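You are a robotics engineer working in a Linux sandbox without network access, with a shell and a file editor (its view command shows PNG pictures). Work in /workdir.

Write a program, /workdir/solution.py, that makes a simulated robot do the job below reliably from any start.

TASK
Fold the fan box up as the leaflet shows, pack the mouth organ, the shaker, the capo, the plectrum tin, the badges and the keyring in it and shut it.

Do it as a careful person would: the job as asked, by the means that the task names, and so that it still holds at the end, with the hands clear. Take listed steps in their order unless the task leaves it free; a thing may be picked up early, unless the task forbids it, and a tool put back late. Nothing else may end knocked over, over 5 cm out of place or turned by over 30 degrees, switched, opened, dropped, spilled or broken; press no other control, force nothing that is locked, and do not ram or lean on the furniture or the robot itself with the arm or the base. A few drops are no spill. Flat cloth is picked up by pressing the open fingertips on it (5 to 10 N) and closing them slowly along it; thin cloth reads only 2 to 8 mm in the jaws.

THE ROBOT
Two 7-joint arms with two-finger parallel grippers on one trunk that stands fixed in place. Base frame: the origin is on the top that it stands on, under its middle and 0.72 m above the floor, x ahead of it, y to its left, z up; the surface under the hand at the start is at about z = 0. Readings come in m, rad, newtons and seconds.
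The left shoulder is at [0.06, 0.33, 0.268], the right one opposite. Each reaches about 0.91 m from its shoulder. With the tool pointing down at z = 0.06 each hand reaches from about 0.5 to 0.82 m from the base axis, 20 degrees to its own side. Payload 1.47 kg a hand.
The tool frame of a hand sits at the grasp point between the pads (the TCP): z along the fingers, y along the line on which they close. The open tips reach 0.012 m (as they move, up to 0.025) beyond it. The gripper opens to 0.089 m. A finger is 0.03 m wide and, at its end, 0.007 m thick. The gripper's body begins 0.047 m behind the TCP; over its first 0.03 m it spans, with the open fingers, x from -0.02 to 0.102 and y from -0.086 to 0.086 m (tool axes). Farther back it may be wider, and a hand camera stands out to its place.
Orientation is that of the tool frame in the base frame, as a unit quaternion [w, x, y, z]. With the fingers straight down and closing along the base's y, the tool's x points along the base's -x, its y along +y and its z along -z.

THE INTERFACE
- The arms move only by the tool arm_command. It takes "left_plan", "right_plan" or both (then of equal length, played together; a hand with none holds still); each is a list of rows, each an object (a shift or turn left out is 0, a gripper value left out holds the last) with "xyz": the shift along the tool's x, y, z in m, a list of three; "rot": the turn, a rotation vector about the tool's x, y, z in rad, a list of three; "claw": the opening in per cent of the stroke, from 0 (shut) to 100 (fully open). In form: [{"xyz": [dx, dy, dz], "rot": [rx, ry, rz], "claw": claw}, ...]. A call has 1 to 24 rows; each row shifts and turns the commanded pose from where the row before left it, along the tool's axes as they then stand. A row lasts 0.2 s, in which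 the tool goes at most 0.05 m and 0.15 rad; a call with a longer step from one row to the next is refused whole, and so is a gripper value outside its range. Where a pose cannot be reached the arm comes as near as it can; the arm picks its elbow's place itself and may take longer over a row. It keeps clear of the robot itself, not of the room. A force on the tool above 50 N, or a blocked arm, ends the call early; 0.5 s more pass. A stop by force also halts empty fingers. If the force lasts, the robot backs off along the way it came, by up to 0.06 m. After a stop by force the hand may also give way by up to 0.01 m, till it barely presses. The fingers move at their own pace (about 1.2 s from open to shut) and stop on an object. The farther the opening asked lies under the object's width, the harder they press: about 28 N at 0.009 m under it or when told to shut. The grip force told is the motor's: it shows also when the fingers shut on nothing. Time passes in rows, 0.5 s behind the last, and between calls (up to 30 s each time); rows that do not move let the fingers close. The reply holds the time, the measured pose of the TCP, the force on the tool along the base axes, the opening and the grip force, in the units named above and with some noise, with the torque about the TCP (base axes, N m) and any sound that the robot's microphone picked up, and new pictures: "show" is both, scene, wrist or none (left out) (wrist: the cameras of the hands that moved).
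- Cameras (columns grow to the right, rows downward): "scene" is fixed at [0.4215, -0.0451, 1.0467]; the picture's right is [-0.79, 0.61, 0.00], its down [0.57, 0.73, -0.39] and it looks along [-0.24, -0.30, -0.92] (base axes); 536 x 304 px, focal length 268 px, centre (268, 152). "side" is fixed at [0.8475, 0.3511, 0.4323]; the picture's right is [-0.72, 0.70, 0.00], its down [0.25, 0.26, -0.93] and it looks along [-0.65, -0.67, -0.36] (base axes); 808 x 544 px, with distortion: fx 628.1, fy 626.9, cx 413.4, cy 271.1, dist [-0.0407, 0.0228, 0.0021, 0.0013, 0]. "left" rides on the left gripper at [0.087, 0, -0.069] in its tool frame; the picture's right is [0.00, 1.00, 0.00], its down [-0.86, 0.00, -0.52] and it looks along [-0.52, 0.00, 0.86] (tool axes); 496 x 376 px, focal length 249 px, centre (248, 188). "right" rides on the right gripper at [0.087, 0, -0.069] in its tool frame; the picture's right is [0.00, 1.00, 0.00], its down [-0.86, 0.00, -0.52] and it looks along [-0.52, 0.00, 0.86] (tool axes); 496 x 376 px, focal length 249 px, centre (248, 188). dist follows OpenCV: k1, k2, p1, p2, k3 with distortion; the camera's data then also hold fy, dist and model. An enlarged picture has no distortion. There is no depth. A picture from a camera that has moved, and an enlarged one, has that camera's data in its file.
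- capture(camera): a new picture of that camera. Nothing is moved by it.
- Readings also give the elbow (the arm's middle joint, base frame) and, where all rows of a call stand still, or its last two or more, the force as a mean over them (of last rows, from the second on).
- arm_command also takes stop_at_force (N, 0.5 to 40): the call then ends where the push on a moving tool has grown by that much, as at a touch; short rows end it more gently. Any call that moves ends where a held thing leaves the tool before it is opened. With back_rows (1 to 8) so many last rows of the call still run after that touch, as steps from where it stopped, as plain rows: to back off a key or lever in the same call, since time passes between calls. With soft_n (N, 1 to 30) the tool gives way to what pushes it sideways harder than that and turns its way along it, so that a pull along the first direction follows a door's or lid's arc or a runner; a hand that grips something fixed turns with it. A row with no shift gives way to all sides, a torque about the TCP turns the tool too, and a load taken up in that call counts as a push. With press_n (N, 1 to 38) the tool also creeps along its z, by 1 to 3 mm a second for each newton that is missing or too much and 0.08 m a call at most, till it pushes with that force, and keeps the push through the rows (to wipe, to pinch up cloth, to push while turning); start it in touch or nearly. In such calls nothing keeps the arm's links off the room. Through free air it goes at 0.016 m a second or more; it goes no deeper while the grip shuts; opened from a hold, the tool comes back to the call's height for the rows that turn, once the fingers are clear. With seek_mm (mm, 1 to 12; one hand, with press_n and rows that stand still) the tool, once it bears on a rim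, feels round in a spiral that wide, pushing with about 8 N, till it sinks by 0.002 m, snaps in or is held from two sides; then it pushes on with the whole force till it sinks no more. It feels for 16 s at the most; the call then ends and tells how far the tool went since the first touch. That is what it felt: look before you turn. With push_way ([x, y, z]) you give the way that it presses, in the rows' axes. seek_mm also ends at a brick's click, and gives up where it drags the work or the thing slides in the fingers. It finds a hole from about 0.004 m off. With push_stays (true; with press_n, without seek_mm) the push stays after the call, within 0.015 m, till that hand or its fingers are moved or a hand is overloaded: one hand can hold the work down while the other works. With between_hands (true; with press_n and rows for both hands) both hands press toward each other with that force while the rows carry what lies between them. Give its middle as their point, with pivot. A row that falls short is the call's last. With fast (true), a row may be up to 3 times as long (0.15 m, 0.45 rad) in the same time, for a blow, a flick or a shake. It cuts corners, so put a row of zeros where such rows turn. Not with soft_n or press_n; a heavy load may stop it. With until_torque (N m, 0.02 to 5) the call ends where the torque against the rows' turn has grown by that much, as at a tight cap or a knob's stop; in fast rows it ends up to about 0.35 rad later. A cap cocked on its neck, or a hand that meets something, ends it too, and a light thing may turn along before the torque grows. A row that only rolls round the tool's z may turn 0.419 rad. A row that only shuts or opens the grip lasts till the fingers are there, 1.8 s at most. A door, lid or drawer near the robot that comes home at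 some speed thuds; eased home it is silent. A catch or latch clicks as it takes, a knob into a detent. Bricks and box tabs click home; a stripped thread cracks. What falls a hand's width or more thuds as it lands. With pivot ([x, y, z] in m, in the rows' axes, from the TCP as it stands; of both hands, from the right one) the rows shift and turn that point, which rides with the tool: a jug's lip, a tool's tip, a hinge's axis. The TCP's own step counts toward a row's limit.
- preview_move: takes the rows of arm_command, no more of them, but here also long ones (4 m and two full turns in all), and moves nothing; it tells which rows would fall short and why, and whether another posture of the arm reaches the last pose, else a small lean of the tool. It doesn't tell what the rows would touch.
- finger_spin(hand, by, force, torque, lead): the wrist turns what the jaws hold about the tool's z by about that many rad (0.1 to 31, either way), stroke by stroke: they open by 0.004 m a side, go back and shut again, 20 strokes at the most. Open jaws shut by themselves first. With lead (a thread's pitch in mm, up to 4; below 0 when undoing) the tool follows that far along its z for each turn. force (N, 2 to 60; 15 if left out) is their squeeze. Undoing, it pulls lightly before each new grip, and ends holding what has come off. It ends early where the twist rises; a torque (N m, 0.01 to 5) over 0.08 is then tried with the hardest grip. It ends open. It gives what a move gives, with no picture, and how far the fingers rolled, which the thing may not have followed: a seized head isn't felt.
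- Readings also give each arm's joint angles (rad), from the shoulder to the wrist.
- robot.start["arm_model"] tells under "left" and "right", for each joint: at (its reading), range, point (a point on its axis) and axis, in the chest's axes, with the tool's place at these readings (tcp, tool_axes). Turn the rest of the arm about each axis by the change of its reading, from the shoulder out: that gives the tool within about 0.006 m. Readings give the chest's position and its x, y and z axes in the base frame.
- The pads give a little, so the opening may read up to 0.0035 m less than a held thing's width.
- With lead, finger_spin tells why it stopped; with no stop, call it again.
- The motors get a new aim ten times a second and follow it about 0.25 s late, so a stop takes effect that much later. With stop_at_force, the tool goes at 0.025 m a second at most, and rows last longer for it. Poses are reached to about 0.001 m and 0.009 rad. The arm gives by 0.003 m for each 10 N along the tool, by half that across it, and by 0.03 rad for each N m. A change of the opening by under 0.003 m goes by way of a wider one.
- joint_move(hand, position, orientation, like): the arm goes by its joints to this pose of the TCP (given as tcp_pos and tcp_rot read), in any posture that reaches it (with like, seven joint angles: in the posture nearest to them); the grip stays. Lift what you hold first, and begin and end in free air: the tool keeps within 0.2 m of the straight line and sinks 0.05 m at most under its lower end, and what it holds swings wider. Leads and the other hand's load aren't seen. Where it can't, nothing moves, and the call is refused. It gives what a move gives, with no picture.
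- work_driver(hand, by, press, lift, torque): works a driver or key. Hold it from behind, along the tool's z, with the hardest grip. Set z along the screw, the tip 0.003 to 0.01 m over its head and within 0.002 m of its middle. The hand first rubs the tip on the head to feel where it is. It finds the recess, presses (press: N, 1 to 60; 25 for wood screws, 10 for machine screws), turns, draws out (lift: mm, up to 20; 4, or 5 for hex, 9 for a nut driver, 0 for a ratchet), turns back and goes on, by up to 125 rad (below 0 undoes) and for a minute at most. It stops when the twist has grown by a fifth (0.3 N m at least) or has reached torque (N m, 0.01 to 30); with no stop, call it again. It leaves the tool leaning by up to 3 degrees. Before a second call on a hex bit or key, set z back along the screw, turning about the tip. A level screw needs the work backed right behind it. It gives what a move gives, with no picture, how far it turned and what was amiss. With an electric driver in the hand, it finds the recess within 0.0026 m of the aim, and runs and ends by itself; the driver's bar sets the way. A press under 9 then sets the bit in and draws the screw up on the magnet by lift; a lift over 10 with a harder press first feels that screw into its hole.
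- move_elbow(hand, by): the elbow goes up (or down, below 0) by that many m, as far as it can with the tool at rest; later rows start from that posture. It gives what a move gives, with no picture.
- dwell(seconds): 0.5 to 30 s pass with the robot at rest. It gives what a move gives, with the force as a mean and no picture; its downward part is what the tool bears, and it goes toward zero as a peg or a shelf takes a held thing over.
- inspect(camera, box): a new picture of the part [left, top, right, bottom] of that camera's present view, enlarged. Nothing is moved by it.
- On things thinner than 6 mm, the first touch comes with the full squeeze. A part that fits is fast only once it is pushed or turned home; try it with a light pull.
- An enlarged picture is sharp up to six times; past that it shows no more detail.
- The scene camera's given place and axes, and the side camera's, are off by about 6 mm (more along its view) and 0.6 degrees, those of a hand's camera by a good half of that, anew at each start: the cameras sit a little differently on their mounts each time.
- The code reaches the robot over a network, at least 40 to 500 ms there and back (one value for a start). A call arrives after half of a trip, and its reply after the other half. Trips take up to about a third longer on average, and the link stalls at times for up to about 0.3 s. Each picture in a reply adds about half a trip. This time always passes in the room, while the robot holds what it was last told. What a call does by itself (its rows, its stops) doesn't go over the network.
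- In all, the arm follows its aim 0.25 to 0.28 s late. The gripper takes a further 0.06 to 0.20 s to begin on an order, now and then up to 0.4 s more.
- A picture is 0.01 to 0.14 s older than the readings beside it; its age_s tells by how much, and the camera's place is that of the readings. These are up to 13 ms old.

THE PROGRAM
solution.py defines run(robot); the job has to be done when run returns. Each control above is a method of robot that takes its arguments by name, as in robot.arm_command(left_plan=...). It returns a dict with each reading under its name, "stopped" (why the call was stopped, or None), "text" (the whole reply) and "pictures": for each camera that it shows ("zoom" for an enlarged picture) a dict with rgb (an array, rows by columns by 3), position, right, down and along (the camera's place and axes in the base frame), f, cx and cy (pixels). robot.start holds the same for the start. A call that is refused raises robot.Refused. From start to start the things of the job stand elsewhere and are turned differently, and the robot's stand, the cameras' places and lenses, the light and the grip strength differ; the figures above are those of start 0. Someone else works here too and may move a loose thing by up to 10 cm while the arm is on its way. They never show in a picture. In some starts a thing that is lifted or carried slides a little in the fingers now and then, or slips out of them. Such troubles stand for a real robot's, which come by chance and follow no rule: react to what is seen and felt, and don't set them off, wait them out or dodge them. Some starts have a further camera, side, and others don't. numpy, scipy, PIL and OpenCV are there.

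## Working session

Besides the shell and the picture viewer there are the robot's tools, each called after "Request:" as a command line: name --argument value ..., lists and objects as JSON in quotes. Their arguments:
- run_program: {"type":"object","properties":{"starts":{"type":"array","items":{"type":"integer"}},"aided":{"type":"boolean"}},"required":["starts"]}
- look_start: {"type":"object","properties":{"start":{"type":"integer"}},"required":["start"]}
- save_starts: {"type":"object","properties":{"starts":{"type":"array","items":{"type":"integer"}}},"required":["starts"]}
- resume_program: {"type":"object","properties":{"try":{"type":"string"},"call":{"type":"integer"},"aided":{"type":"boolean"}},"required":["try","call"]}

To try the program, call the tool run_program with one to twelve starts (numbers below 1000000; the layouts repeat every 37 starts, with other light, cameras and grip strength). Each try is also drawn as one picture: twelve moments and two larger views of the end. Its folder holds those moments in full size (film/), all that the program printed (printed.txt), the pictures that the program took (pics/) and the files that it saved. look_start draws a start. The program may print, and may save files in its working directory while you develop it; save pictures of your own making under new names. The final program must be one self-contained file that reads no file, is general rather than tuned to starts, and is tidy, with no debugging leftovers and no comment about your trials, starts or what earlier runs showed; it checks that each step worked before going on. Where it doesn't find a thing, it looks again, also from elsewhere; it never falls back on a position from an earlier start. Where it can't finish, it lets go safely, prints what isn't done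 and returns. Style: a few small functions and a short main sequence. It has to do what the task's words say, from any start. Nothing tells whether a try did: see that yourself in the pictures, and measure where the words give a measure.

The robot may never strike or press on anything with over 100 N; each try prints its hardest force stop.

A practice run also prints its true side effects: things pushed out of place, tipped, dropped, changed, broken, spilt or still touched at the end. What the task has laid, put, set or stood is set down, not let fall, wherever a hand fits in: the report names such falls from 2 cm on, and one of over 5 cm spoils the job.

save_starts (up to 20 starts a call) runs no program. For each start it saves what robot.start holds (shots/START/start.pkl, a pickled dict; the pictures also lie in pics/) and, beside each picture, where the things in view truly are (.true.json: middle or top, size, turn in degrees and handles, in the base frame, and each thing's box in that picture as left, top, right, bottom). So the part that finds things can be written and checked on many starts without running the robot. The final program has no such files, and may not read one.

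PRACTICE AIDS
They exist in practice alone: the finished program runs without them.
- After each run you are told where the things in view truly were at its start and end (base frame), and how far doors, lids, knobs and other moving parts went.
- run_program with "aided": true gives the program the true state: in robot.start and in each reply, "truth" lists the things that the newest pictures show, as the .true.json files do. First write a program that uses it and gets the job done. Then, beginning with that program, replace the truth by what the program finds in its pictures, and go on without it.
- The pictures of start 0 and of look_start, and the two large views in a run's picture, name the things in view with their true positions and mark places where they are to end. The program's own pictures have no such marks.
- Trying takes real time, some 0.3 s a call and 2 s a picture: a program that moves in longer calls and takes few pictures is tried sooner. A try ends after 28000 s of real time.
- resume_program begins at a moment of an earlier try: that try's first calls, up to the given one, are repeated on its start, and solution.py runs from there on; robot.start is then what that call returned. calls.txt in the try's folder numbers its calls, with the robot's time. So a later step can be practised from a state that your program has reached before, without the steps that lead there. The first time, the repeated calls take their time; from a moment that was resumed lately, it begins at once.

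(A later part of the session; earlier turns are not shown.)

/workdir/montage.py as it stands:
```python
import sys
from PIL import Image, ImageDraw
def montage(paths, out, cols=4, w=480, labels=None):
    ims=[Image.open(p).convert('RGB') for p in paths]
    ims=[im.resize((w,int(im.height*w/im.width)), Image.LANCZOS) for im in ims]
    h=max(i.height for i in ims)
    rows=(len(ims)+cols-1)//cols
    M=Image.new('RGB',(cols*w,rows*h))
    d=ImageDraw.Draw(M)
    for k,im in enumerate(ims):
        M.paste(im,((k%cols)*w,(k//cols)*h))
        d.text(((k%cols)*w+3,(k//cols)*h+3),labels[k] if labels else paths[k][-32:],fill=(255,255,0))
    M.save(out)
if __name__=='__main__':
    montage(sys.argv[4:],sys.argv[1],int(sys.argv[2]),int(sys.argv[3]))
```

View /workdir/pics/m_scene.png

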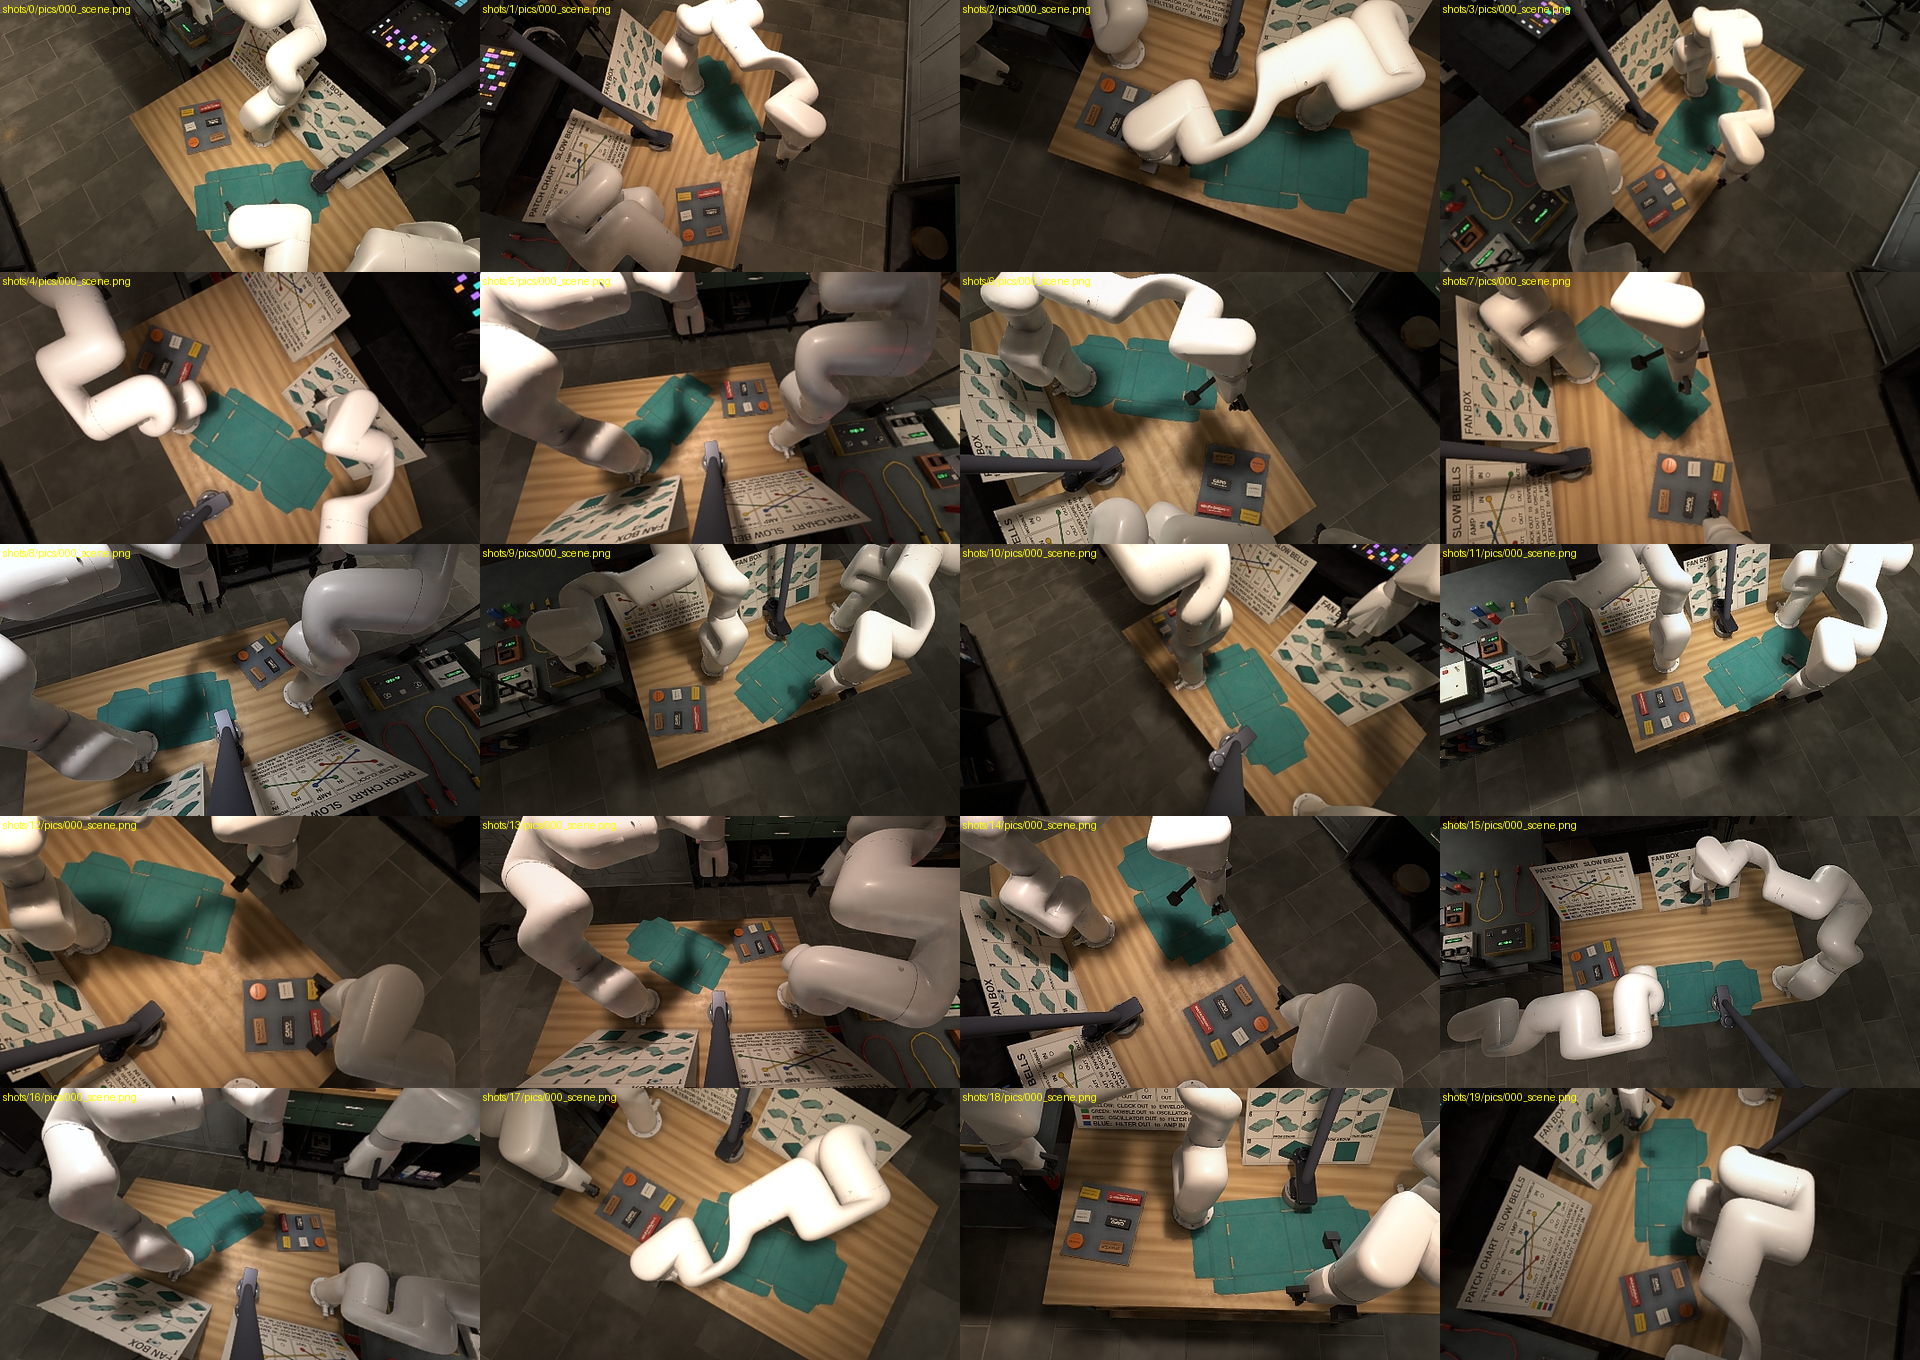

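```bash
cd /workdir; cat > tab.py <<'EOF'
import json,glob,pickle,numpy as np
for i in range(20):
    T={}
    for f in glob.glob(f'shots/{i}/pics/*.true.json'):
        d=json.load(open(f))
        for t in (d if isinstance(d,list) else d.get('things',d)):
            T[t['name']]=t
    s=pickle.load(open(f'shots/{i}/start.pkl','rb'))
    b=T.get('fan box')
    print(i,'box',b['centre'],b['size'],b['yaw'],'ins',T.get('fan box inside',{}).get('size'),'| L',s['left_tcp_pos'],'R',s['right_tcp_pos'], s['chest position'], list(s['pictures']))
    print('    ',[(k[:5],T[k]['centre'][:2],T[k]['yaw']) for k in ['mouth organ','shaker','capo','plectrum tin','badges','keyring'] if k in T])
    print('    ',[k[8:] for k in T if k.startswith('fan box ')], [k for k in T if not k.startswith('fan box') and k not in ['mouth organ','shaker','capo','plectrum tin','badges','keyring']])
    print('    sh', s['arm_model']['left']['point'][0], s['arm_model']['right']['point'][0], 'scene', np.round(s['pictures']['scene']['position'],2), 'side', np.round(s['pictures']['side']['position'],2) if 'side' in s['pictures'] else None)
EOF
head -c 1500 shots/1/pics/000_scene.true.json; echo; python3 tab.py
```

```text
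{"time_s": 0.0, "things": [{"name": "fan box", "centre": [0.26, 0.195, 0.002], "size": [0.193, 0.183, 0.003], "yaw": 38.0, "tilt": 0, "foot_top_z": [0.0, 0.003], "box": [244, 106, 300, 158]}, {"name": "mouth organ", "centre": [0.286, -0.175, 0.019], "size": [0.104, 0.03, 0.022], "yaw": -155.0, "tilt": 0, "foot_top_z": [0.008, 0.03], "box": [242, 209, 269, 222]}, {"name": "fan box inside", "top": [0.259, 0.197, 0.003], "size": [0.166, 0.146], "yaw": 38.0}, {"name": "shaker", "centre": [0.348, -0.323, 0.018], "size": [0.07, 0.034, 0.02], "yaw": -154.0, "tilt": 0, "foot_top_z": [0.008, 0.028], "box": [252, 252, 271, 265]}, {"name": "capo", "centre": [0.317, -0.249, 0.017], "size": [0.074, 0.032, 0.017], "yaw": -159.0, "tilt": 0, "foot_top_z": [0.008, 0.025], "box": [249, 231, 268, 242]}, {"name": "plectrum tin", "centre": [0.185, -0.218, 0.016], "size": [0.06, 0.035, 0.016], "yaw": -160.0, "tilt": 0, "foot_top_z": [0.008, 0.024], "box": [221, 215, 236, 225]}, {"name": "badges", "centre": [0.247, -0.365, 0.017], "size": [0.048, 0.048, 0.018], "yaw": -157.0, "tilt": 0, "foot_top_z": [0.008, 0.026], "box": [226, 256, 239, 270]}, {"name": "keyring", "centre": [0.216, -0.292, 0.018], "size": [0.046, 0.038, 0.019], "yaw": -153.0, "tilt": 0, "foot_top_z": [0.008, 0.027], "box": [224, 235, 237, 247]}, {"name": "fan box inner wall", "centre": [0.368, 0.058, 0.002], "handles": [[0.379, 0.045, 0.002]], "moves": "turns", "axis": [-0.78, -0.62, 0.0], "pivot": [0.352, 0.078, 0.002], "now": 0.
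0 box [0.315, -0.147, 0.002] [0.193, 0.183, 0.003] 61.0 ins [0.166, 0.146] | L [0.3887, -0.0487, 0.3164] R [0.0684, -0.7305, 0.3435] [0.0001, 0.0001, 0.2683] ['scene', 'right', 'left', 'side']
     [('mouth', [0.172, -0.589], -21.0), ('shake', [0.235, -0.442], -20.0), ('capo', [0.204, -0.515], -25.0), ('plect', [0.274, -0.632], -26.0), ('badge', [0.336, -0.485], -23.0), ('keyri', [0.305, -0.558], -19.0)]
     ['inside', 'right side', 'right front ear', 'right back ear', 'front wall', 'wall top', 'back wall', 'inner wall'] ['lead tester power switch']
    sh [0.06, 0.33, 0.0] [0.06, -0.33, 0.0] scene [ 0.42 -0.05  1.05] side [0.85 0.35 0.43]
1 box [0.26, 0.195, 0.002] [0.193, 0.183, 0.003] 38.0 ins [0.166, 0.146] | L [0.5159, 0.0159, 0.3031] R [0.4504, -0.4527, 0.2505] [-0.0, -0.0, 0.2681] ['scene', 'right', 'left', 'side']
     [('mouth', [0.286, -0.175], -155.0), ('shake', [0.348, -0.323], -154.0), ('capo', [0.317, -0.249], -159.0), ('plect', [0.185, -0.218], -160.0), ('badge', [0.247, -0.365], -157.0), ('keyri', [0.216, -0.292], -153.0)]
     ['inside', 'inner wall', 'wall top', 'right front ear', 'front wall', 'left front ear', 'right side'] ['gift board']
    sh [0.06, 0.33, 0.0] [0.06, -0.33, 0.0] scene [ 0.34 -0.23  1.12] side [0.61 2.83 0.57]
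2 box [0.267, 0.189, 0.002] [0.193, 0.183, 0.003] 11.0 ins [0.166, 0.146] | L [0.3888, -0.0473, 0.3117] R [0.3487, -0.4668, 0.3434] [0.0, -0.0, 0.2681] ['scene', 'right', 'left', 'side']
     [('mouth', [0.315, -0.187], 178.0), ('shake', [0.304, -0.346], 179.0), ('capo', [0.31, -0.267], 174.0), ('plect', [0.205, -0.179], 173.0), ('badge', [0.194, -0.339], 176.0), ('keyri', [0.2, -0.259], -180.0)]
     ['inside', 'inner wall', 'wall top', 'right front ear', 'front wall', 'left front ear', 'right side', 'left side'] ['gift board']
    sh [0.06, 0.33, 0.0] [0.06, -0.33, 0.0] scene [0.48 0.08 1.14] side [0.71 0.74 0.71]
3 box [0.213, 0.114, 0.002] [0.193, 0.183, 0.003] 8.0 ins [0.166, 0.146] | L [0.4625, -0.0179, 0.3126] R [0.4279, -0.4767, 0.2477] [0.0002, -0.0001, 0.2679] ['scene', 'right', 'left', 'side']
     [('mouth', [0.344, -0.306], 74.0), ('shake', [0.192, -0.257], 75.0), ('capo', [0.268, -0.282], 70.0), ('plect', [0.378, -0.201], 69.0), ('badge', [0.226, -0.152], 72.0), ('keyri', [0.302, -0.177], 76.0)]
     ['inside', 'right front ear', 'right side', 'inner wall', 'wall top', 'front wall', 'right back ear'] ['gift board']
    sh [0.06, 0.33, 0.0] [0.06, -0.33, 0.0] scene [ 0.44 -0.25  1.17] side [0.51 1.31 0.55]
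4 box [0.215, 0.153, 0.002] [0.193, 0.183, 0.003] -154.0 ins [0.166, 0.146] | L [0.0682, 0.7303, 0.3435] R [0.4566, 0.0764, 0.2494] [-0.0001, 0.0001, 0.268] ['scene', 'right', 'left', 'side']
     [('mouth', [0.14, 0.469], 42.0), ('shake', [0.038, 0.592], 43.0), ('capo', [0.089, 0.531], 38.0), ('plect', [0.225, 0.54], 37.0), ('badge', [0.122, 0.663], 40.0), ('keyri', [0.173, 0.601], 44.0)]
     ['inside', 'left back ear', 'left lid wing', 'left side', 'lid', 'back wall', 'lid flap'] ['box leaflet', 'gift board']
    sh [0.06, 0.33, 0.0] [0.06, -0.33, 0.0] scene [0.19 0.12 1.14] side [ 0.18 -0.69  0.41]
5 box [0.303, 0.154, 0.002] [0.193, 0.183, 0.003] 46.0 ins [0.166, 0.146] | L [0.4627, 0.0117, 0.2738] R [0.4602, -0.4462, 0.2758] [-0.0001, -0.0, 0.268] ['scene', 'right', 'left', 'side']
     [('mouth', [0.35, -0.128], 179.0), ('shake', [0.342, -0.288], -180.0), ('capo', [0.346, -0.208], 175.0), ('plect', [0.24, -0.123], 174.0), ('badge', [0.232, -0.282], 177.0), ('keyri', [0.236, -0.203], -179.0)]
     ['inside', 'inner wall', 'wall top', 'front wall', 'right front ear', 'left front ear', 'right side', 'left side'] ['gift board']
    sh [0.06, 0.33, 0.0] [0.06, -0.33, 0.0] scene [-0.1  -0.01  0.78] side [ 0.98 -0.64  0.51]
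6 box [0.312, 0.184, 0.002] [0.193, 0.183, 0.003] 51.0 ins [0.166, 0.146] | L [0.3875, -0.0553, 0.3163] R [0.3827, -0.5141, 0.2874] [0.0001, -0.0, 0.268] ['scene', 'right', 'left', 'side']
     [('mouth', [0.229, -0.286], -41.0), ('shake', [0.339, -0.169], -40.0), ('capo', [0.284, -0.228], -45.0), ('plect', [0.31, -0.361], -46.0), ('badge', [0.419, -0.244], -43.0), ('keyri', [0.364, -0.303], -39.0)]
     ['inside', 'left front ear', 'inner wall', 'wall top', 'front wall', 'left side', 'right front ear'] ['gift board', 'lead tester power switch']
    sh [0.06, 0.33, 0.0] [0.06, -0.33, 0.0] scene [ 0.17 -0.28  1.13] side [0.97 0.57 0.57]
7 box [0.294, 0.227, 0.002] [0.193, 0.183, 0.003] 34.0 ins [0.166, 0.146] | L [0.3715, 0.1242, 0.3381] R [0.3757, -0.27, 0.3044] [0.0001, -0.0, 0.2679] ['scene', 'right', 'left', 'side']
     [('mouth', [0.414, -0.222], 73.0), ('shake', [0.263, -0.171], 74.0), ('capo', [0.338, -0.197], 69.0), ('plect', [0.45, -0.118], 68.0), ('badge', [0.298, -0.067], 71.0), ('keyri', [0.374, -0.092], 75.0)]
     ['inside', 'front wall', 'wall top', 'inner wall', 'right front ear', 'left front ear', 'right side', 'left side'] ['gift board']
    sh [0.06, 0.33, 0.0] [0.06, -0.33, 0.0] scene [ 0.31 -0.16  1.06] side [0.59 0.72 0.87]
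8 box [0.159, 0.137, 0.002] [0.193, 0.183, 0.003] -7.0 ins [0.166, 0.146] | L [0.3872, -0.058, 0.2794] R [0.3926, -0.5065, 0.298] [-0.0001, 0.0, 0.2681] ['scene', 'right', 'left', 'side']
     [('mouth', [0.244, -0.353], 18.0), ('shake', [0.199, -0.2], 19.0), ('capo', [0.222, -0.277], 14.0), ('plect', [0.35, -0.323], 13.0), ('badge', [0.305, -0.169], 16.0), ('keyri', [0.327, -0.246], 20.0)]
     ['inside', 'right front ear', 'right side', 'inner wall', 'wall top', 'front wall', 'right back ear'] ['gift board']
    sh [0.06, 0.33, 0.0] [0.06, -0.33, 0.0] scene [-0.1  -0.02  0.78] side [ 0.87 -0.78  0.5 ]
9 box [0.231, -0.08, 0.002] [0.193, 0.183, 0.003] 22.0 ins [0.166, 0.146] | L [0.3857, -0.0676, 0.3168] R [0.0683, -0.7303, 0.3203] [-0.0, 0.0, 0.268] ['scene', 'right', 'left', 'side']
     [('mouth', [0.274, -0.486], 167.0), ('shake', [0.232, -0.64], 168.0), ('capo', [0.253, -0.563], 163.0), ('plect', [0.168, -0.457], 162.0), ('badge', [0.126, -0.612], 165.0), ('keyri', [0.147, -0.534], 169.0)]
     ['inside', 'right side', 'right front ear', 'right back ear', 'front wall', 'wall top', 'inner wall', 'back wall'] ['gift board']
    sh [0.06, 0.33, 0.0] [0.06, -0.33, 0.0] scene [ 0.48 -0.46  1.1 ] side [ 0.7  -1.07  0.36]
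10 box [0.21, 0.159, 0.002] [0.193, 0.183, 0.003] 166.0 ins [0.166, 0.146] | L [0.0687, 0.7304, 0.2859] R [0.4621, 0.0279, 0.2982] [0.0001, 0.0, 0.2679] ['scene', 'right', 'left', 'side']
     [('mouth', [0.23, 0.663], 174.0), ('shake', [0.207, 0.505], 175.0), ('capo', [0.219, 0.584], 170.0), ('plect', [0.122, 0.679], 169.0), ('badge', [0.098, 0.521], 172.0), ('keyri', [0.11, 0.6], 176.0)]
     ['inside', 'left back ear', 'left side', 'left lid wing', 'left front ear', 'back wall'] ['box leaflet', 'gift board', 'lead tester power switch']
    sh [0.06, 0.33, 0.0] [0.06, -0.33, 0.0] scene [-0.12  0.05  0.78] side [0.64 1.07 0.41]
11 box [0.255, 0.014, 0.002] [0.193, 0.183, 0.003] 9.0 ins [0.166, 0.146] | L [0.4624, -0.0207, 0.3069] R [0.0682, -0.7304, 0.268] [0.0, 0.0002, 0.2679] ['scene', 'right', 'left', 'side']
     [('mouth', [0.225, -0.502], -3.0), ('shake', [0.24, -0.343], -2.0), ('capo', [0.232, -0.422], -7.0), ('plect', [0.334, -0.512], -8.0), ('badge', [0.349, -0.353], -5.0), ('keyri', [0.342, -0.433], -1.0)]
     ['inside', 'right front ear', 'right side', 'right back ear', 'front wall', 'wall top', 'inner wall'] ['lead tester power switch', 'lead tester test button']
    sh [0.06, 0.33, 0.0] [0.06, -0.33, 0.0] scene [ 0.57 -0.46  1.12] side [1.21 0.71 0.66]
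12 box [0.277, 0.23, 0.002] [0.193, 0.183, 0.003] 32.0 ins [0.166, 0.146] | L [0.4628, 0.0047, 0.3224] R [0.3427, -0.3112, 0.3436] [-0.0001, -0.0002, 0.268] ['scene', 'right', 'left', 'side']
     [('mouth', [0.348, -0.335], 51.0), ('shake', [0.228, -0.229], 52.0), ('capo', [0.288, -0.282], 47.0), ('plect', [0.421, -0.252], 46.0), ('badge', [0.301, -0.146], 48.0), ('keyri', [0.361, -0.199], 53.0)]
     ['inside', 'inner wall', 'wall top', 'front wall', 'right front ear', 'left front ear', 'right side'] ['gift board']
    sh [0.06, 0.33, 0.0] [0.06, -0.33, 0.0] scene [ 0.15 -0.22  1.09] side [0.99 0.72 0.48]
13 box [0.28, 0.147, 0.002] [0.193, 0.183, 0.003] -31.0 ins [0.166, 0.146] | L [0.463, -0.0043, 0.302] R [0.3573, -0.3969, 0.3339] [-0.0001, -0.0001, 0.268] ['scene', 'right', 'left', 'side']
     [('mouth', [0.329, -0.302], 14.0), ('shake', [0.296, -0.146], 15.0), ('capo', [0.312, -0.224], 10.0), ('plect', [0.437, -0.279], 9.0), ('badge', [0.404, -0.123], 12.0), ('keyri', [0.42, -0.201], 16.0)]
     ['inside', 'right side', 'right front ear', 'right back ear', 'front wall', 'wall top', 'inner wall', 'back wall'] ['gift board']
    sh [0.06, 0.33, 0.0] [0.06, -0.33, 0.0] scene [-0.09 -0.    0.78] side [ 0.88 -0.7   0.49]
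14 box [0.37, 0.24, 0.002] [0.193, 0.183, 0.003] -1.0 ins [0.166, 0.146] | L [0.3768, 0.1069, 0.315] R [0.3717, -0.2754, 0.3318] [-0.0001, 0.0, 0.2681] ['scene', 'right', 'left', 'side']
     [('mouth', [0.216, -0.132], -90.0), ('shake', [0.375, -0.139], -89.0), ('capo', [0.295, -0.135], -94.0), ('plect', [0.211, -0.242], -95.0), ('badge', [0.371, -0.248], -92.0), ('keyri', [0.291, -0.245], -88.0)]
     ['inside', 'wall top', 'front wall', 'inner wall', 'right front ear', 'left front ear', 'right side', 'left side'] ['gift board']
    sh [0.06, 0.33, 0.0] [0.06, -0.33, 0.0] scene [ 0.15 -0.2   1.05] side [0.92 0.76 0.56]
15 box [0.068, 0.158, 0.002] [0.193, 0.183, 0.003] 177.0 ins [0.166, 0.146] | L [0.0686, 0.7301, 0.2739] R [0.4613, 0.0358, 0.2668] [-0.0001, -0.0, 0.2679] ['scene', 'right', 'left', 'side']
     [('mouth', [0.25, 0.491], 11.0), ('shake', [0.224, 0.649], 12.0), ('capo', [0.237, 0.57], 7.0), ('plect', [0.358, 0.509], 6.0), ('badge', [0.332, 0.667], 9.0), ('keyri', [0.345, 0.588], 13.0)]
     ['inside', 'left back ear', 'left side', 'left lid wing', 'left front ear'] ['box leaflet', 'gift board', 'lead tester power switch']
    sh [0.06, 0.33, 0.0] [0.06, -0.33, 0.0] scene [0.05 0.18 1.14] side [ 0.74 -0.51  0.35]
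16 box [0.339, 0.173, 0.002] [0.193, 0.183, 0.003] 46.0 ins [0.166, 0.146] | L [0.3903, 0.0314, 0.3369] R [0.3741, -0.2726, 0.3435] [-0.0, 0.0, 0.2679] ['scene', 'right', 'left', 'side']
     [('mouth', [0.361, -0.125], -166.0), ('shake', [0.393, -0.281], -165.0), ('capo', [0.377, -0.203], -170.0), ('plect', [0.253, -0.147], -171.0), ('badge', [0.286, -0.304], -168.0), ('keyri', [0.269, -0.225], -164.0)]
     ['inside', 'left front ear', 'wall top', 'front wall', 'inner wall', 'left side', 'right front ear', 'right side'] ['gift board']
    sh [0.06, 0.33, 0.0] [0.06, -0.33, 0.0] scene [-0.09  0.01  0.78] side [0.65 0.9  0.55]
17 box [0.275, 0.207, 0.002] [0.193, 0.183, 0.003] 6.0 ins [0.166, 0.146] | L [0.4596, 0.0543, 0.2354] R [0.3859, -0.2555, 0.3057] [-0.0001, -0.0, 0.2679] ['scene', 'right', 'left', 'side']
     [('mouth', [0.392, -0.1], 180.0), ('shake', [0.386, -0.26], -179.0), ('capo', [0.389, -0.18], 176.0), ('plect', [0.282, -0.096], 175.0), ('badge', [0.276, -0.256], 178.0), ('keyri', [0.279, -0.176], -178.0)]
     ['inside', 'right front ear', 'inner wall', 'wall top', 'right side', 'front wall', 'right back ear', 'left front ear'] ['gift board']
    sh [0.06, 0.33, 0.0] [0.06, -0.33, 0.0] scene [0.42 0.19 1.17] side [0.9  0.93 0.32]
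18 box [0.163, -0.13, 0.002] [0.193, 0.183, 0.003] 7.0 ins [0.166, 0.146] | L [0.3865, -0.0626, 0.3395] R [0.0683, -0.7304, 0.2393] [0.0001, 0.0001, 0.268] ['scene', 'right', 'left', 'side']
     [('mouth', [0.034, -0.544], -96.0), ('shake', [0.192, -0.567], -95.0), ('capo', [0.113, -0.556], -100.0), ('plect', [0.018, -0.653], -101.0), ('badge', [0.176, -0.676], -98.0), ('keyri', [0.097, -0.664], -94.0)]
     ['inside', 'right side', 'right back ear', 'right front ear', 'right lid wing', 'back wall', 'front wall'] ['lead tester power switch', 'gift board']
    sh [0.06, 0.33, 0.0] [0.06, -0.33, 0.0] scene [ 0.53 -0.3   1.07] side [0.8  0.46 0.39]
19 box [0.242, 0.218, 0.002] [0.193, 0.183, 0.003] -163.0 ins [0.166, 0.146] | L [0.0682, 0.7303, 0.2989] R [0.3841, 0.0752, 0.312] [0.0002, 0.0, 0.2682] ['scene', 'right', 'left', 'side']
     [('mouth', [0.288, 0.566], 123.0), ('shake', [0.15, 0.485], 124.0), ('capo', [0.219, 0.526], 119.0), ('plect', [0.232, 0.661], 118.0), ('badge', [0.094, 0.58], 121.0), ('keyri', [0.163, 0.62], 125.0)]
     ['inside', 'left lid wing', 'left back ear', 'lid', 'back wall', 'left side', 'lid flap'] ['box leaflet', 'gift board']
    sh [0.06, 0.33, 0.0] [0.06, -0.33, 0.0] scene [0.13 0.54 1.08] side [-0.16  1.49  0.5 ]
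```

```bash
cd /workdir; cat > tab2.py <<'EOF'
import json,glob,pickle,numpy as np
from collections import defaultdict
P=defaultdict(list)
O={}
for i in range(20):
    T={}
    for f in glob.glob(f'shots/{i}/pics/*.true.json'):
        d=json.load(open(f))
        for t in d['things']:
            T[t['name']]=t
    b=T['fan box']; a=np.radians(b['yaw']); R=np.array([[np.cos(a),np.sin(a),0],[-np.sin(a),np.cos(a),0],[0,0,1]]); c=np.array(b['centre']);c[2]=0
    for k,t in T.items():
        if 'pivot' in t and k.startswith('fan box'):
            h=t.get('handles',[[np.nan]*3])[0]
            P[k].append(np.r_[R@(t['centre']-c),R@(t['pivot']-c),R@t['axis'],R@(h-c),t['shut_open']])
        if k in('gift board','box leaflet'): print(i,{kk:v for kk,v in t.items() if kk!='box'})
np.set_printoptions(suppress=True,precision=4,linewidth=200)
for k,v in P.items():
    print(k,len(v),np.mean(v,0))
EOF
python3 tab2.py; python3 montage.py pics/m_side.png 4 480 $(for i in $(seq 0 19); do echo shots/$i/pics/000_side.png; done)
```

```text
1 {'name': 'gift board', 'centre': [0.276, -0.266, 0.004], 'size': [0.21, 0.25, 0.008], 'yaw': -157.0, 'tilt': 0, 'foot_top_z': [0.0, 0.008]}
2 {'name': 'gift board', 'centre': [0.265, -0.264, 0.004], 'size': [0.21, 0.25, 0.008], 'yaw': 176.0, 'tilt': 0, 'foot_top_z': [0.0, 0.008]}
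3 {'name': 'gift board', 'centre': [0.282, -0.239, 0.004], 'size': [0.21, 0.25, 0.008], 'yaw': 72.0, 'tilt': 0, 'foot_top_z': [0.0, 0.008]}
4 {'name': 'box leaflet', 'centre': [0.56, 0.038, 0.133], 'size': [0.42, 0.193, 0.265], 'yaw': -81.0, 'tilt': 0, 'foot_top_z': [0.0, 0.265]}
4 {'name': 'gift board', 'centre': [0.123, 0.56, 0.004], 'size': [0.21, 0.25, 0.008], 'yaw': 40.0, 'tilt': 0, 'foot_top_z': [0.0, 0.008]}
5 {'name': 'gift board', 'centre': [0.301, -0.206, 0.004], 'size': [0.21, 0.25, 0.008], 'yaw': 177.0, 'tilt': 0, 'foot_top_z': [0.0, 0.008]}
6 {'name': 'gift board', 'centre': [0.317, -0.258, 0.004], 'size': [0.21, 0.25, 0.008], 'yaw': -43.0, 'tilt': 0, 'foot_top_z': [0.0, 0.008]}
7 {'name': 'gift board', 'centre': [0.353, -0.154, 0.004], 'size': [0.21, 0.25, 0.008], 'yaw': 71.0, 'tilt': 0, 'foot_top_z': [0.0, 0.008]}
8 {'name': 'gift board', 'centre': [0.265, -0.264, 0.004], 'size': [0.21, 0.25, 0.008], 'yaw': 16.0, 'tilt': 0, 'foot_top_z': [0.0, 0.008]}
9 {'name': 'gift board', 'centre': [0.209, -0.551, 0.004], 'size': [0.21, 0.25, 0.008], 'yaw': 165.0, 'tilt': 0, 'foot_top_z': [0.0, 0.008]}
10 {'name': 'box leaflet', 'centre': [0.504, -0.025, 0.133], 'size': [0.42, 0.193, 0.265], 'yaw': -90.0, 'tilt': 0, 'foot_top_z': [0.0, 0.265]}
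10 {'name': 'gift board', 'centre': [0.174, 0.591, 0.004], 'size': [0.21, 0.25, 0.008], 'yaw': 172.0, 'tilt': 0, 'foot_top_z': [0.0, 0.008]}
12 {'name': 'gift board', 'centre': [0.318, -0.248, 0.004], 'size': [0.21, 0.25, 0.008], 'yaw': 49.0, 'tilt': 0, 'foot_top_z': [0.0, 0.008]}
13 {'name': 'gift board', 'centre': [0.356, -0.215, 0.004], 'size': [0.21, 0.25, 0.008], 'yaw': 12.0, 'tilt': 0, 'foot_top_z': [0.0, 0.008]}
14 {'name': 'gift board', 'centre': [0.294, -0.18, 0.004], 'size': [0.21, 0.25, 0.008], 'yaw': -92.0, 'tilt': 0, 'foot_top_z': [0.0, 0.008]}
15 {'name': 'box leaflet', 'centre': [0.603, 0.017, 0.133], 'size': [0.42, 0.193, 0.265], 'yaw': -89.0, 'tilt': 0, 'foot_top_z': [0.0, 0.265]}
15 {'name': 'gift board', 'centre': [0.281, 0.578, 0.004], 'size': [0.21, 0.25, 0.008], 'yaw': 9.0, 'tilt': 0, 'foot_top_z': [0.0, 0.008]}
16 {'name': 'gift board', 'centre': [0.333, -0.212, 0.004], 'size': [0.21, 0.25, 0.008], 'yaw': -168.0, 'tilt': 0, 'foot_top_z': [0.0, 0.008]}
17 {'name': 'gift board', 'centre': [0.344, -0.179, 0.004], 'size': [0.21, 0.25, 0.008], 'yaw': 178.0, 'tilt': 0, 'foot_top_z': [0.0, 0.008]}
18 {'name': 'gift board', 'centre': [0.107, -0.6, 0.004], 'size': [0.21, 0.25, 0.008], 'yaw': -98.0, 'tilt': 0, 'foot_top_z': [0.0, 0.008]}
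19 {'name': 'box leaflet', 'centre': [0.573, 0.023, 0.133], 'size': [0.42, 0.193, 0.265], 'yaw': -104.0, 'tilt': 0, 'foot_top_z': [0.0, 0.265]}
19 {'name': 'gift board', 'centre': [0.196, 0.564, 0.004], 'size': [0.21, 0.25, 0.008], 'yaw': 121.0, 'tilt': 0, 'foot_top_z': [0.0, 0.008]}
fan box right side 15 [ 0.122  -0.0002  0.002   0.0964 -0.0002  0.002  -0.0018 -0.9993  0.         nan     nan     nan 90.      0.    ]
fan box right front ear 16 [ 0.1215 -0.1178  0.002   0.1224 -0.0886  0.002  -0.9994  0.0025  0.      0.1172 -0.1406  0.002  90.      0.    ]
fan box right back ear 8 [ 0.1221  0.1165  0.002   0.1228  0.0879  0.002   0.999  -0.0028  0.      0.1182  0.1383  0.002  90.      0.    ]
fan box front wall 16 [-0.0006 -0.1172  0.002  -0.0004 -0.0916  0.002  -0.9994  0.0025  0.         nan     nan     nan 90.      0.    ]
fan box wall top 15 [-0.0005 -0.1461  0.002  -0.0006 -0.1424  0.002  -0.9995  0.0026  0.         nan     nan     nan 90.      0.    ]
fan box back wall 7 [ 0.0001  0.1172  0.002   0.0001  0.0916  0.002   0.9989 -0.0019  0.         nan     nan     nan 90.      0.    ]
fan box inner wall 15 [-0.0005 -0.1745  0.002  -0.0006 -0.1492  0.002  -0.9995  0.0026  0.     -0.0005 -0.1916  0.002  90.      0.    ]
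fan box left front ear 11 [-0.1223 -0.1172  0.002  -0.123  -0.0878  0.002  -1.0004  0.0017  0.     -0.1123 -0.1398  0.002  90.      0.    ]
fan box left side 10 [-0.1221  0.0003  0.002  -0.0966  0.0002  0.002   0.0023  1.0006  0.         nan     nan     nan 90.      0.    ]
fan box left back ear 4 [-0.1219  0.1168  0.002  -0.1228  0.0883  0.002   1.0013  0.0004  0.     -0.1118  0.1386  0.002  90.      0.    ]
fan box left lid wing 4 [-0.1121  0.2328  0.002  -0.0921  0.2294  0.002  -0.0004  1.0013  0.     -0.1272  0.2443  0.002  90.      0.    ]
fan box lid 2 [-0.0002  0.2293  0.002   0.      0.1424  0.002   1.0023 -0.0012  0.         nan     nan     nan 90.      0.    ]
fan box lid flap 2 [-0.0001  0.3365  0.002  -0.0002  0.3156  0.002   1.0023 -0.0012  0.      0.0002  0.351   0.002  90.      0.    ]
fan box right lid wing 1 [ 0.1131  0.2319  0.002   0.0935  0.2283  0.002  -0.0015 -0.9972  0.      0.1286  0.2431  0.002  90.      0.    ]
```

View /workdir/pics/m_side.png

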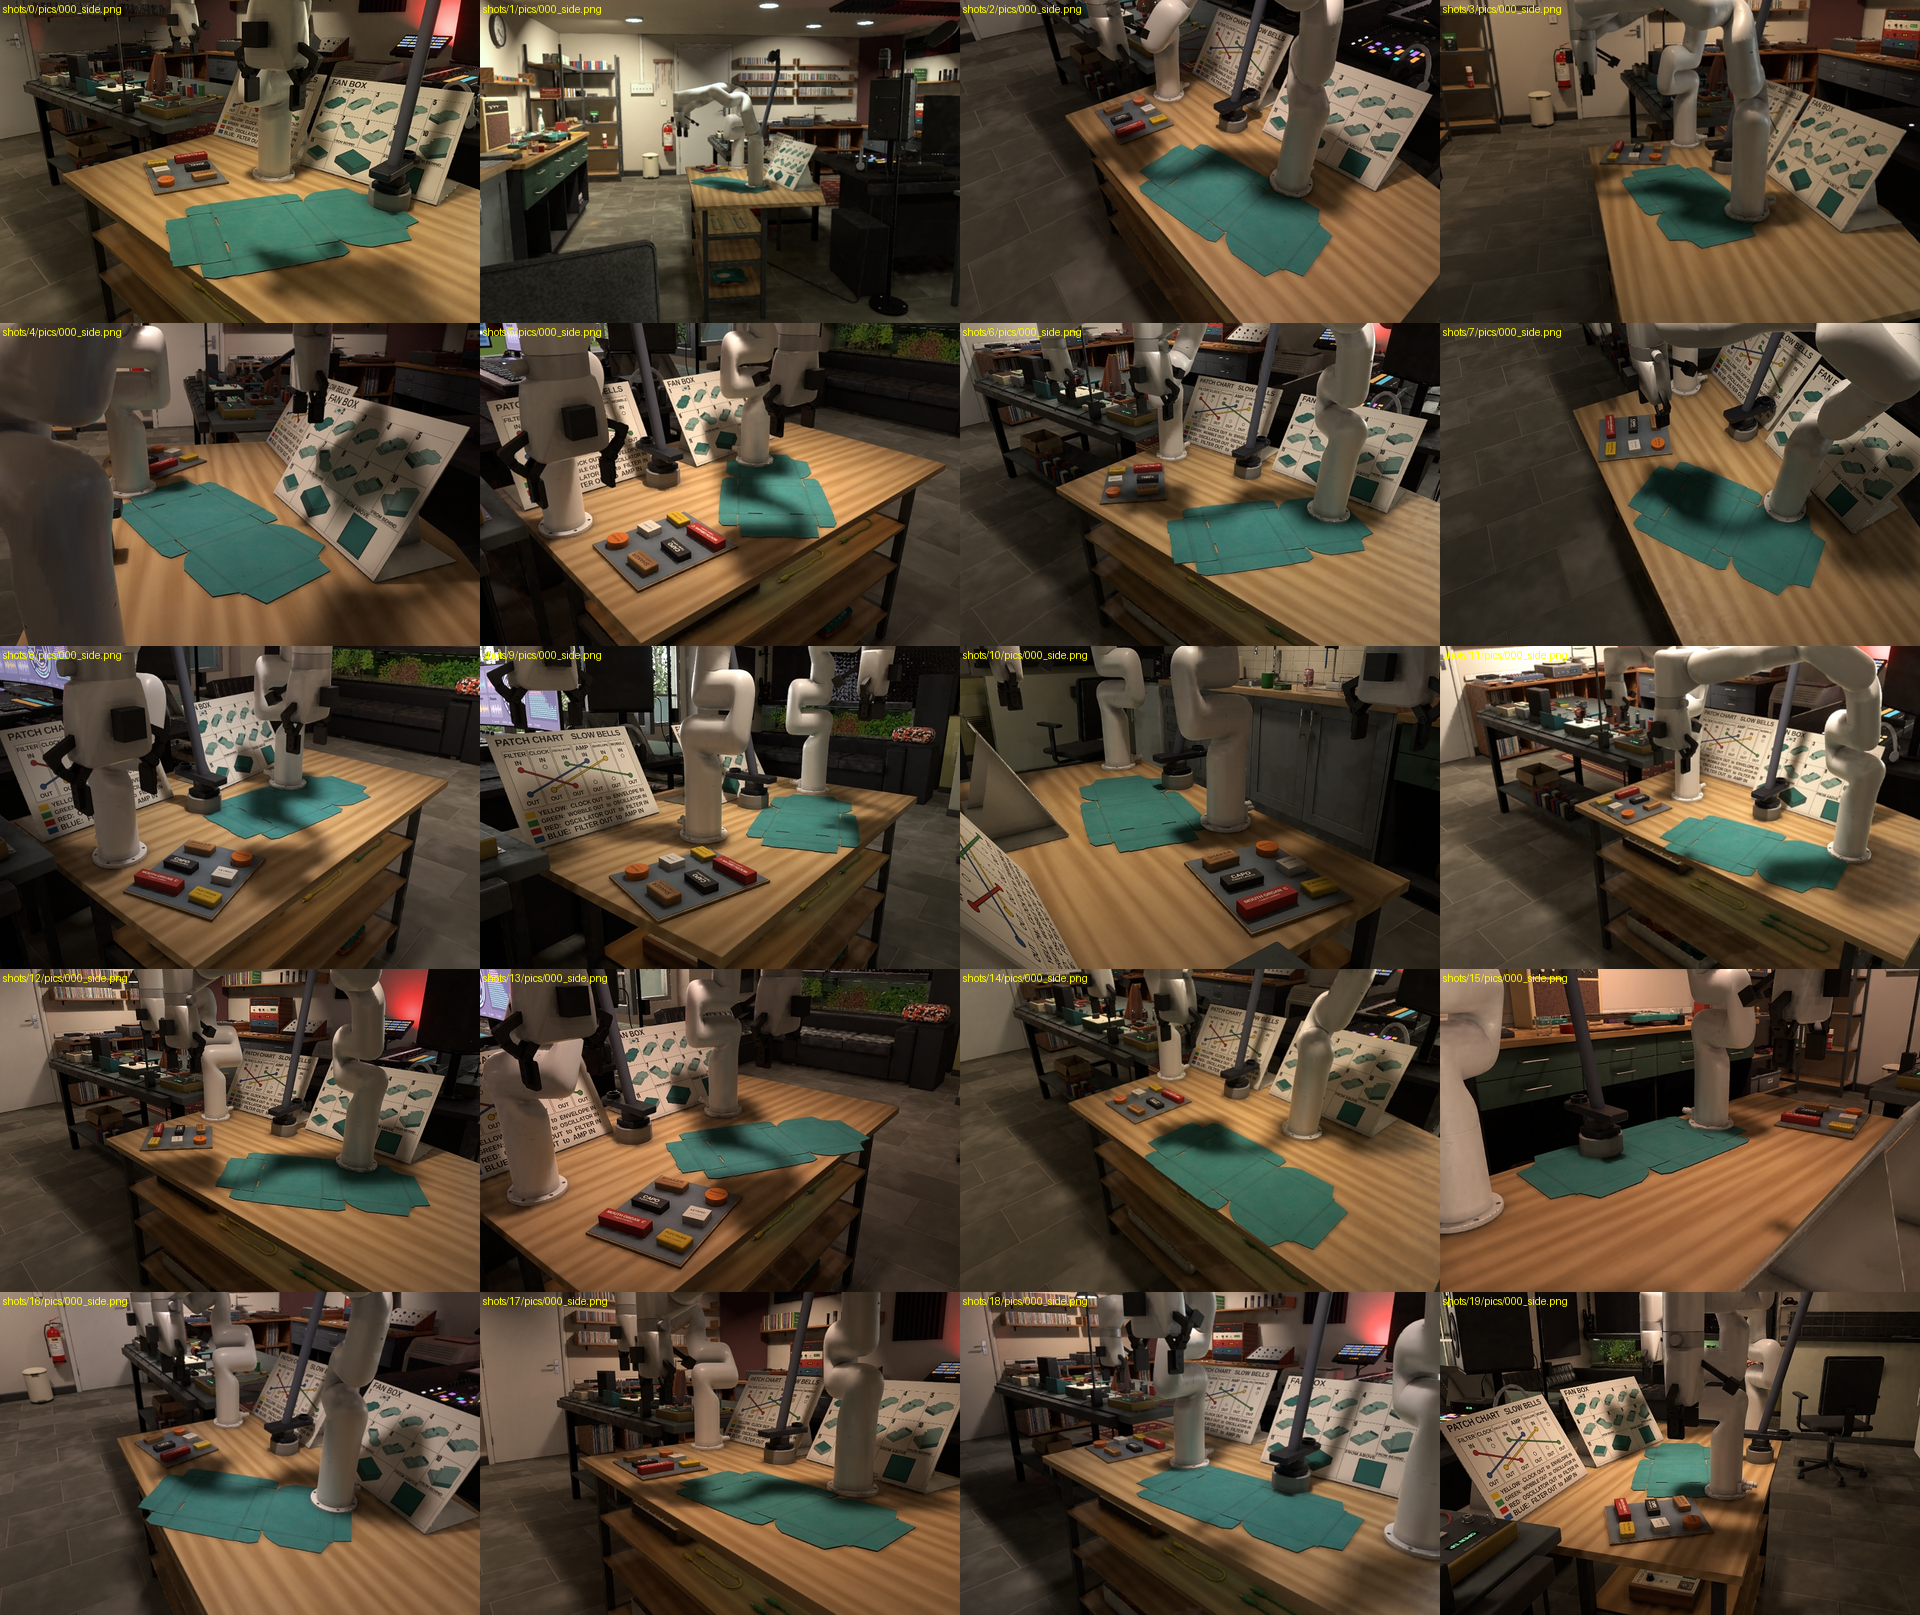

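```bash
cd /workdir; cat > solution.py <<'EOF'
import numpy as np
from PIL import Image
def run(robot):
    for i, (cam, box) in enumerate([('side', [450,100,808,440]), ('side', [490,130,640,240]), ('side', [600,150,800,290]), ('side', [480,190,650,300]),('side', [590,230,770,350]),('side',[460,240,700,400]), ('side',[190,250,570,480])]):
        r = robot.inspect(camera=cam, box=box)
        print(r['text'])
        Image.fromarray(r['pictures']['zoom']['rgb']).save(f'z{i}.png')
EOF
```

```text
(no output)
```

Request:
run_program --starts '[4]'

```text
start 4: the program ran to its end; ended at 6 s after 7 calls; force stops 0; side effects: none; picture: runs/003_start4/film.png
truly, at the start (base frame, m): fan box middle [0.215, 0.153, 0.002], turned -154.0 degrees; mouth organ middle [0.14, 0.469, 0.019], turned 42.0 degrees; fan box inside top [0.216, 0.151, 0.003], turned -154.0 degrees; shaker middle [0.038, 0.592, 0.018], turned 43.0 degrees; capo middle [0.089, 0.531, 0.017], turned 38.0 degrees; plectrum tin middle [0.225, 0.54, 0.016], turned 37.0 degrees; badges middle [0.122, 0.663, 0.017], turned 40.0 degrees; keyring middle [0.173, 0.601, 0.018], turned 44.0 degrees; box leaflet middle [0.56, 0.038, 0.133], turned -81.0 degrees; fan box left back ear middle [0.376, 0.102, 0.002], turned to 0.0 degrees (shut 90.0, open 0.0); fan box left lid wing middle [0.419, -0.006, 0.002], turned to 0.0 degrees (shut 90.0, open 0.0); fan box left side middle [0.325, 0.207, 0.002], turned to 0.0 degrees (shut 90.0, open 0.0); fan box lid middle [0.317, -0.053, 0.002], turned to 0.0 degrees (shut 90.0, open 0.0); fan box back wall middle [0.267, 0.048, 0.002], turned to -0.0 degrees (shut 90.0, open 0.0); fan box lid flap middle [0.364, -0.149, 0.002], turned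 to 0.0 degrees (shut 90.0, open 0.0); gift board middle [0.123, 0.56, 0.004], turned 40.0 degrees
truly, at the end (base frame, m): fan box middle [0.215, 0.153, 0.002], turned -154.0 degrees; mouth organ middle [0.14, 0.469, 0.019], turned 42.0 degrees; fan box inside top [0.216, 0.151, 0.003], turned -154.0 degrees; shaker middle [0.038, 0.592, 0.018], turned 43.0 degrees; capo middle [0.089, 0.531, 0.017], turned 38.0 degrees; plectrum tin middle [0.225, 0.54, 0.016], turned 37.0 degrees; badges middle [0.122, 0.663, 0.017], turned 40.0 degrees; keyring middle [0.173, 0.601, 0.018], turned 44.0 degrees; box leaflet middle [0.56, 0.038, 0.133], turned -81.0 degrees; fan box left back ear middle [0.376, 0.102, 0.002], turned to 0.0 degrees (shut 90.0, open 0.0); fan box left lid wing middle [0.419, -0.006, 0.002], turned to 0.0 degrees (shut 90.0, open 0.0); fan box left side middle [0.325, 0.207, 0.002], turned to 0.0 degrees (shut 90.0, open 0.0); fan box lid middle [0.317, -0.053, 0.002], turned to 0.0 degrees (shut 90.0, open 0.0); fan box back wall middle [0.267, 0.048, 0.002], turned to -0.0 degrees (shut 90.0, open 0.0); fan box lid flap middle [0.364, -0.149, 0.002], turned to 0.0 degrees (shut 90.0, open 0.0); gift board middle [0.123, 0.56, 0.004], turned 40.0 degrees
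truly, parts that move: fan box left back ear turns from 90 (shut) to 0 (open) degrees: 0 at the start, 0 to 0 on the way, 0 at the end; fan box left lid wing turns from 90 (shut) to 0 (open) degrees: 0 at the start, 0 to 0 on the way, 0 at the end; fan box left side turns from 90 (shut) to 0 (open) degrees: 0 at the start, 0 to 0 on the way, 0 at the end; fan box lid turns from 90 (shut) to 0 (open) degrees: 0 at the start, 0 to 0 on the way, 0 at the end; fan box back wall turns from 90 (shut) to 0 (open) degrees: -0 at the start, -0 to -0 on the way, -0 at the end; fan box lid flap turns from 90 (shut) to 0 (open) degrees: 0 at the start, 0 to 0 on the way, 0 at the end
1.58 times; it has an f, cx and cy of its own
4.90 times; it has an f, cx and cy of its own
3.83 times; it has an f, cx and cy of its own
4.72 times; it has an f, cx and cy of its own
4.42 times; it has an f, cx and cy of its own
3.34 times; it has an f, cx and cy of its own
2.11 times; it has an f, cx and cy of its own
```

```bash
cd /workdir; python3 montage.py pics/leaf.png 2 800 runs/003_start4/z{1,2,3,4}.png
```

```text
(no output)
```

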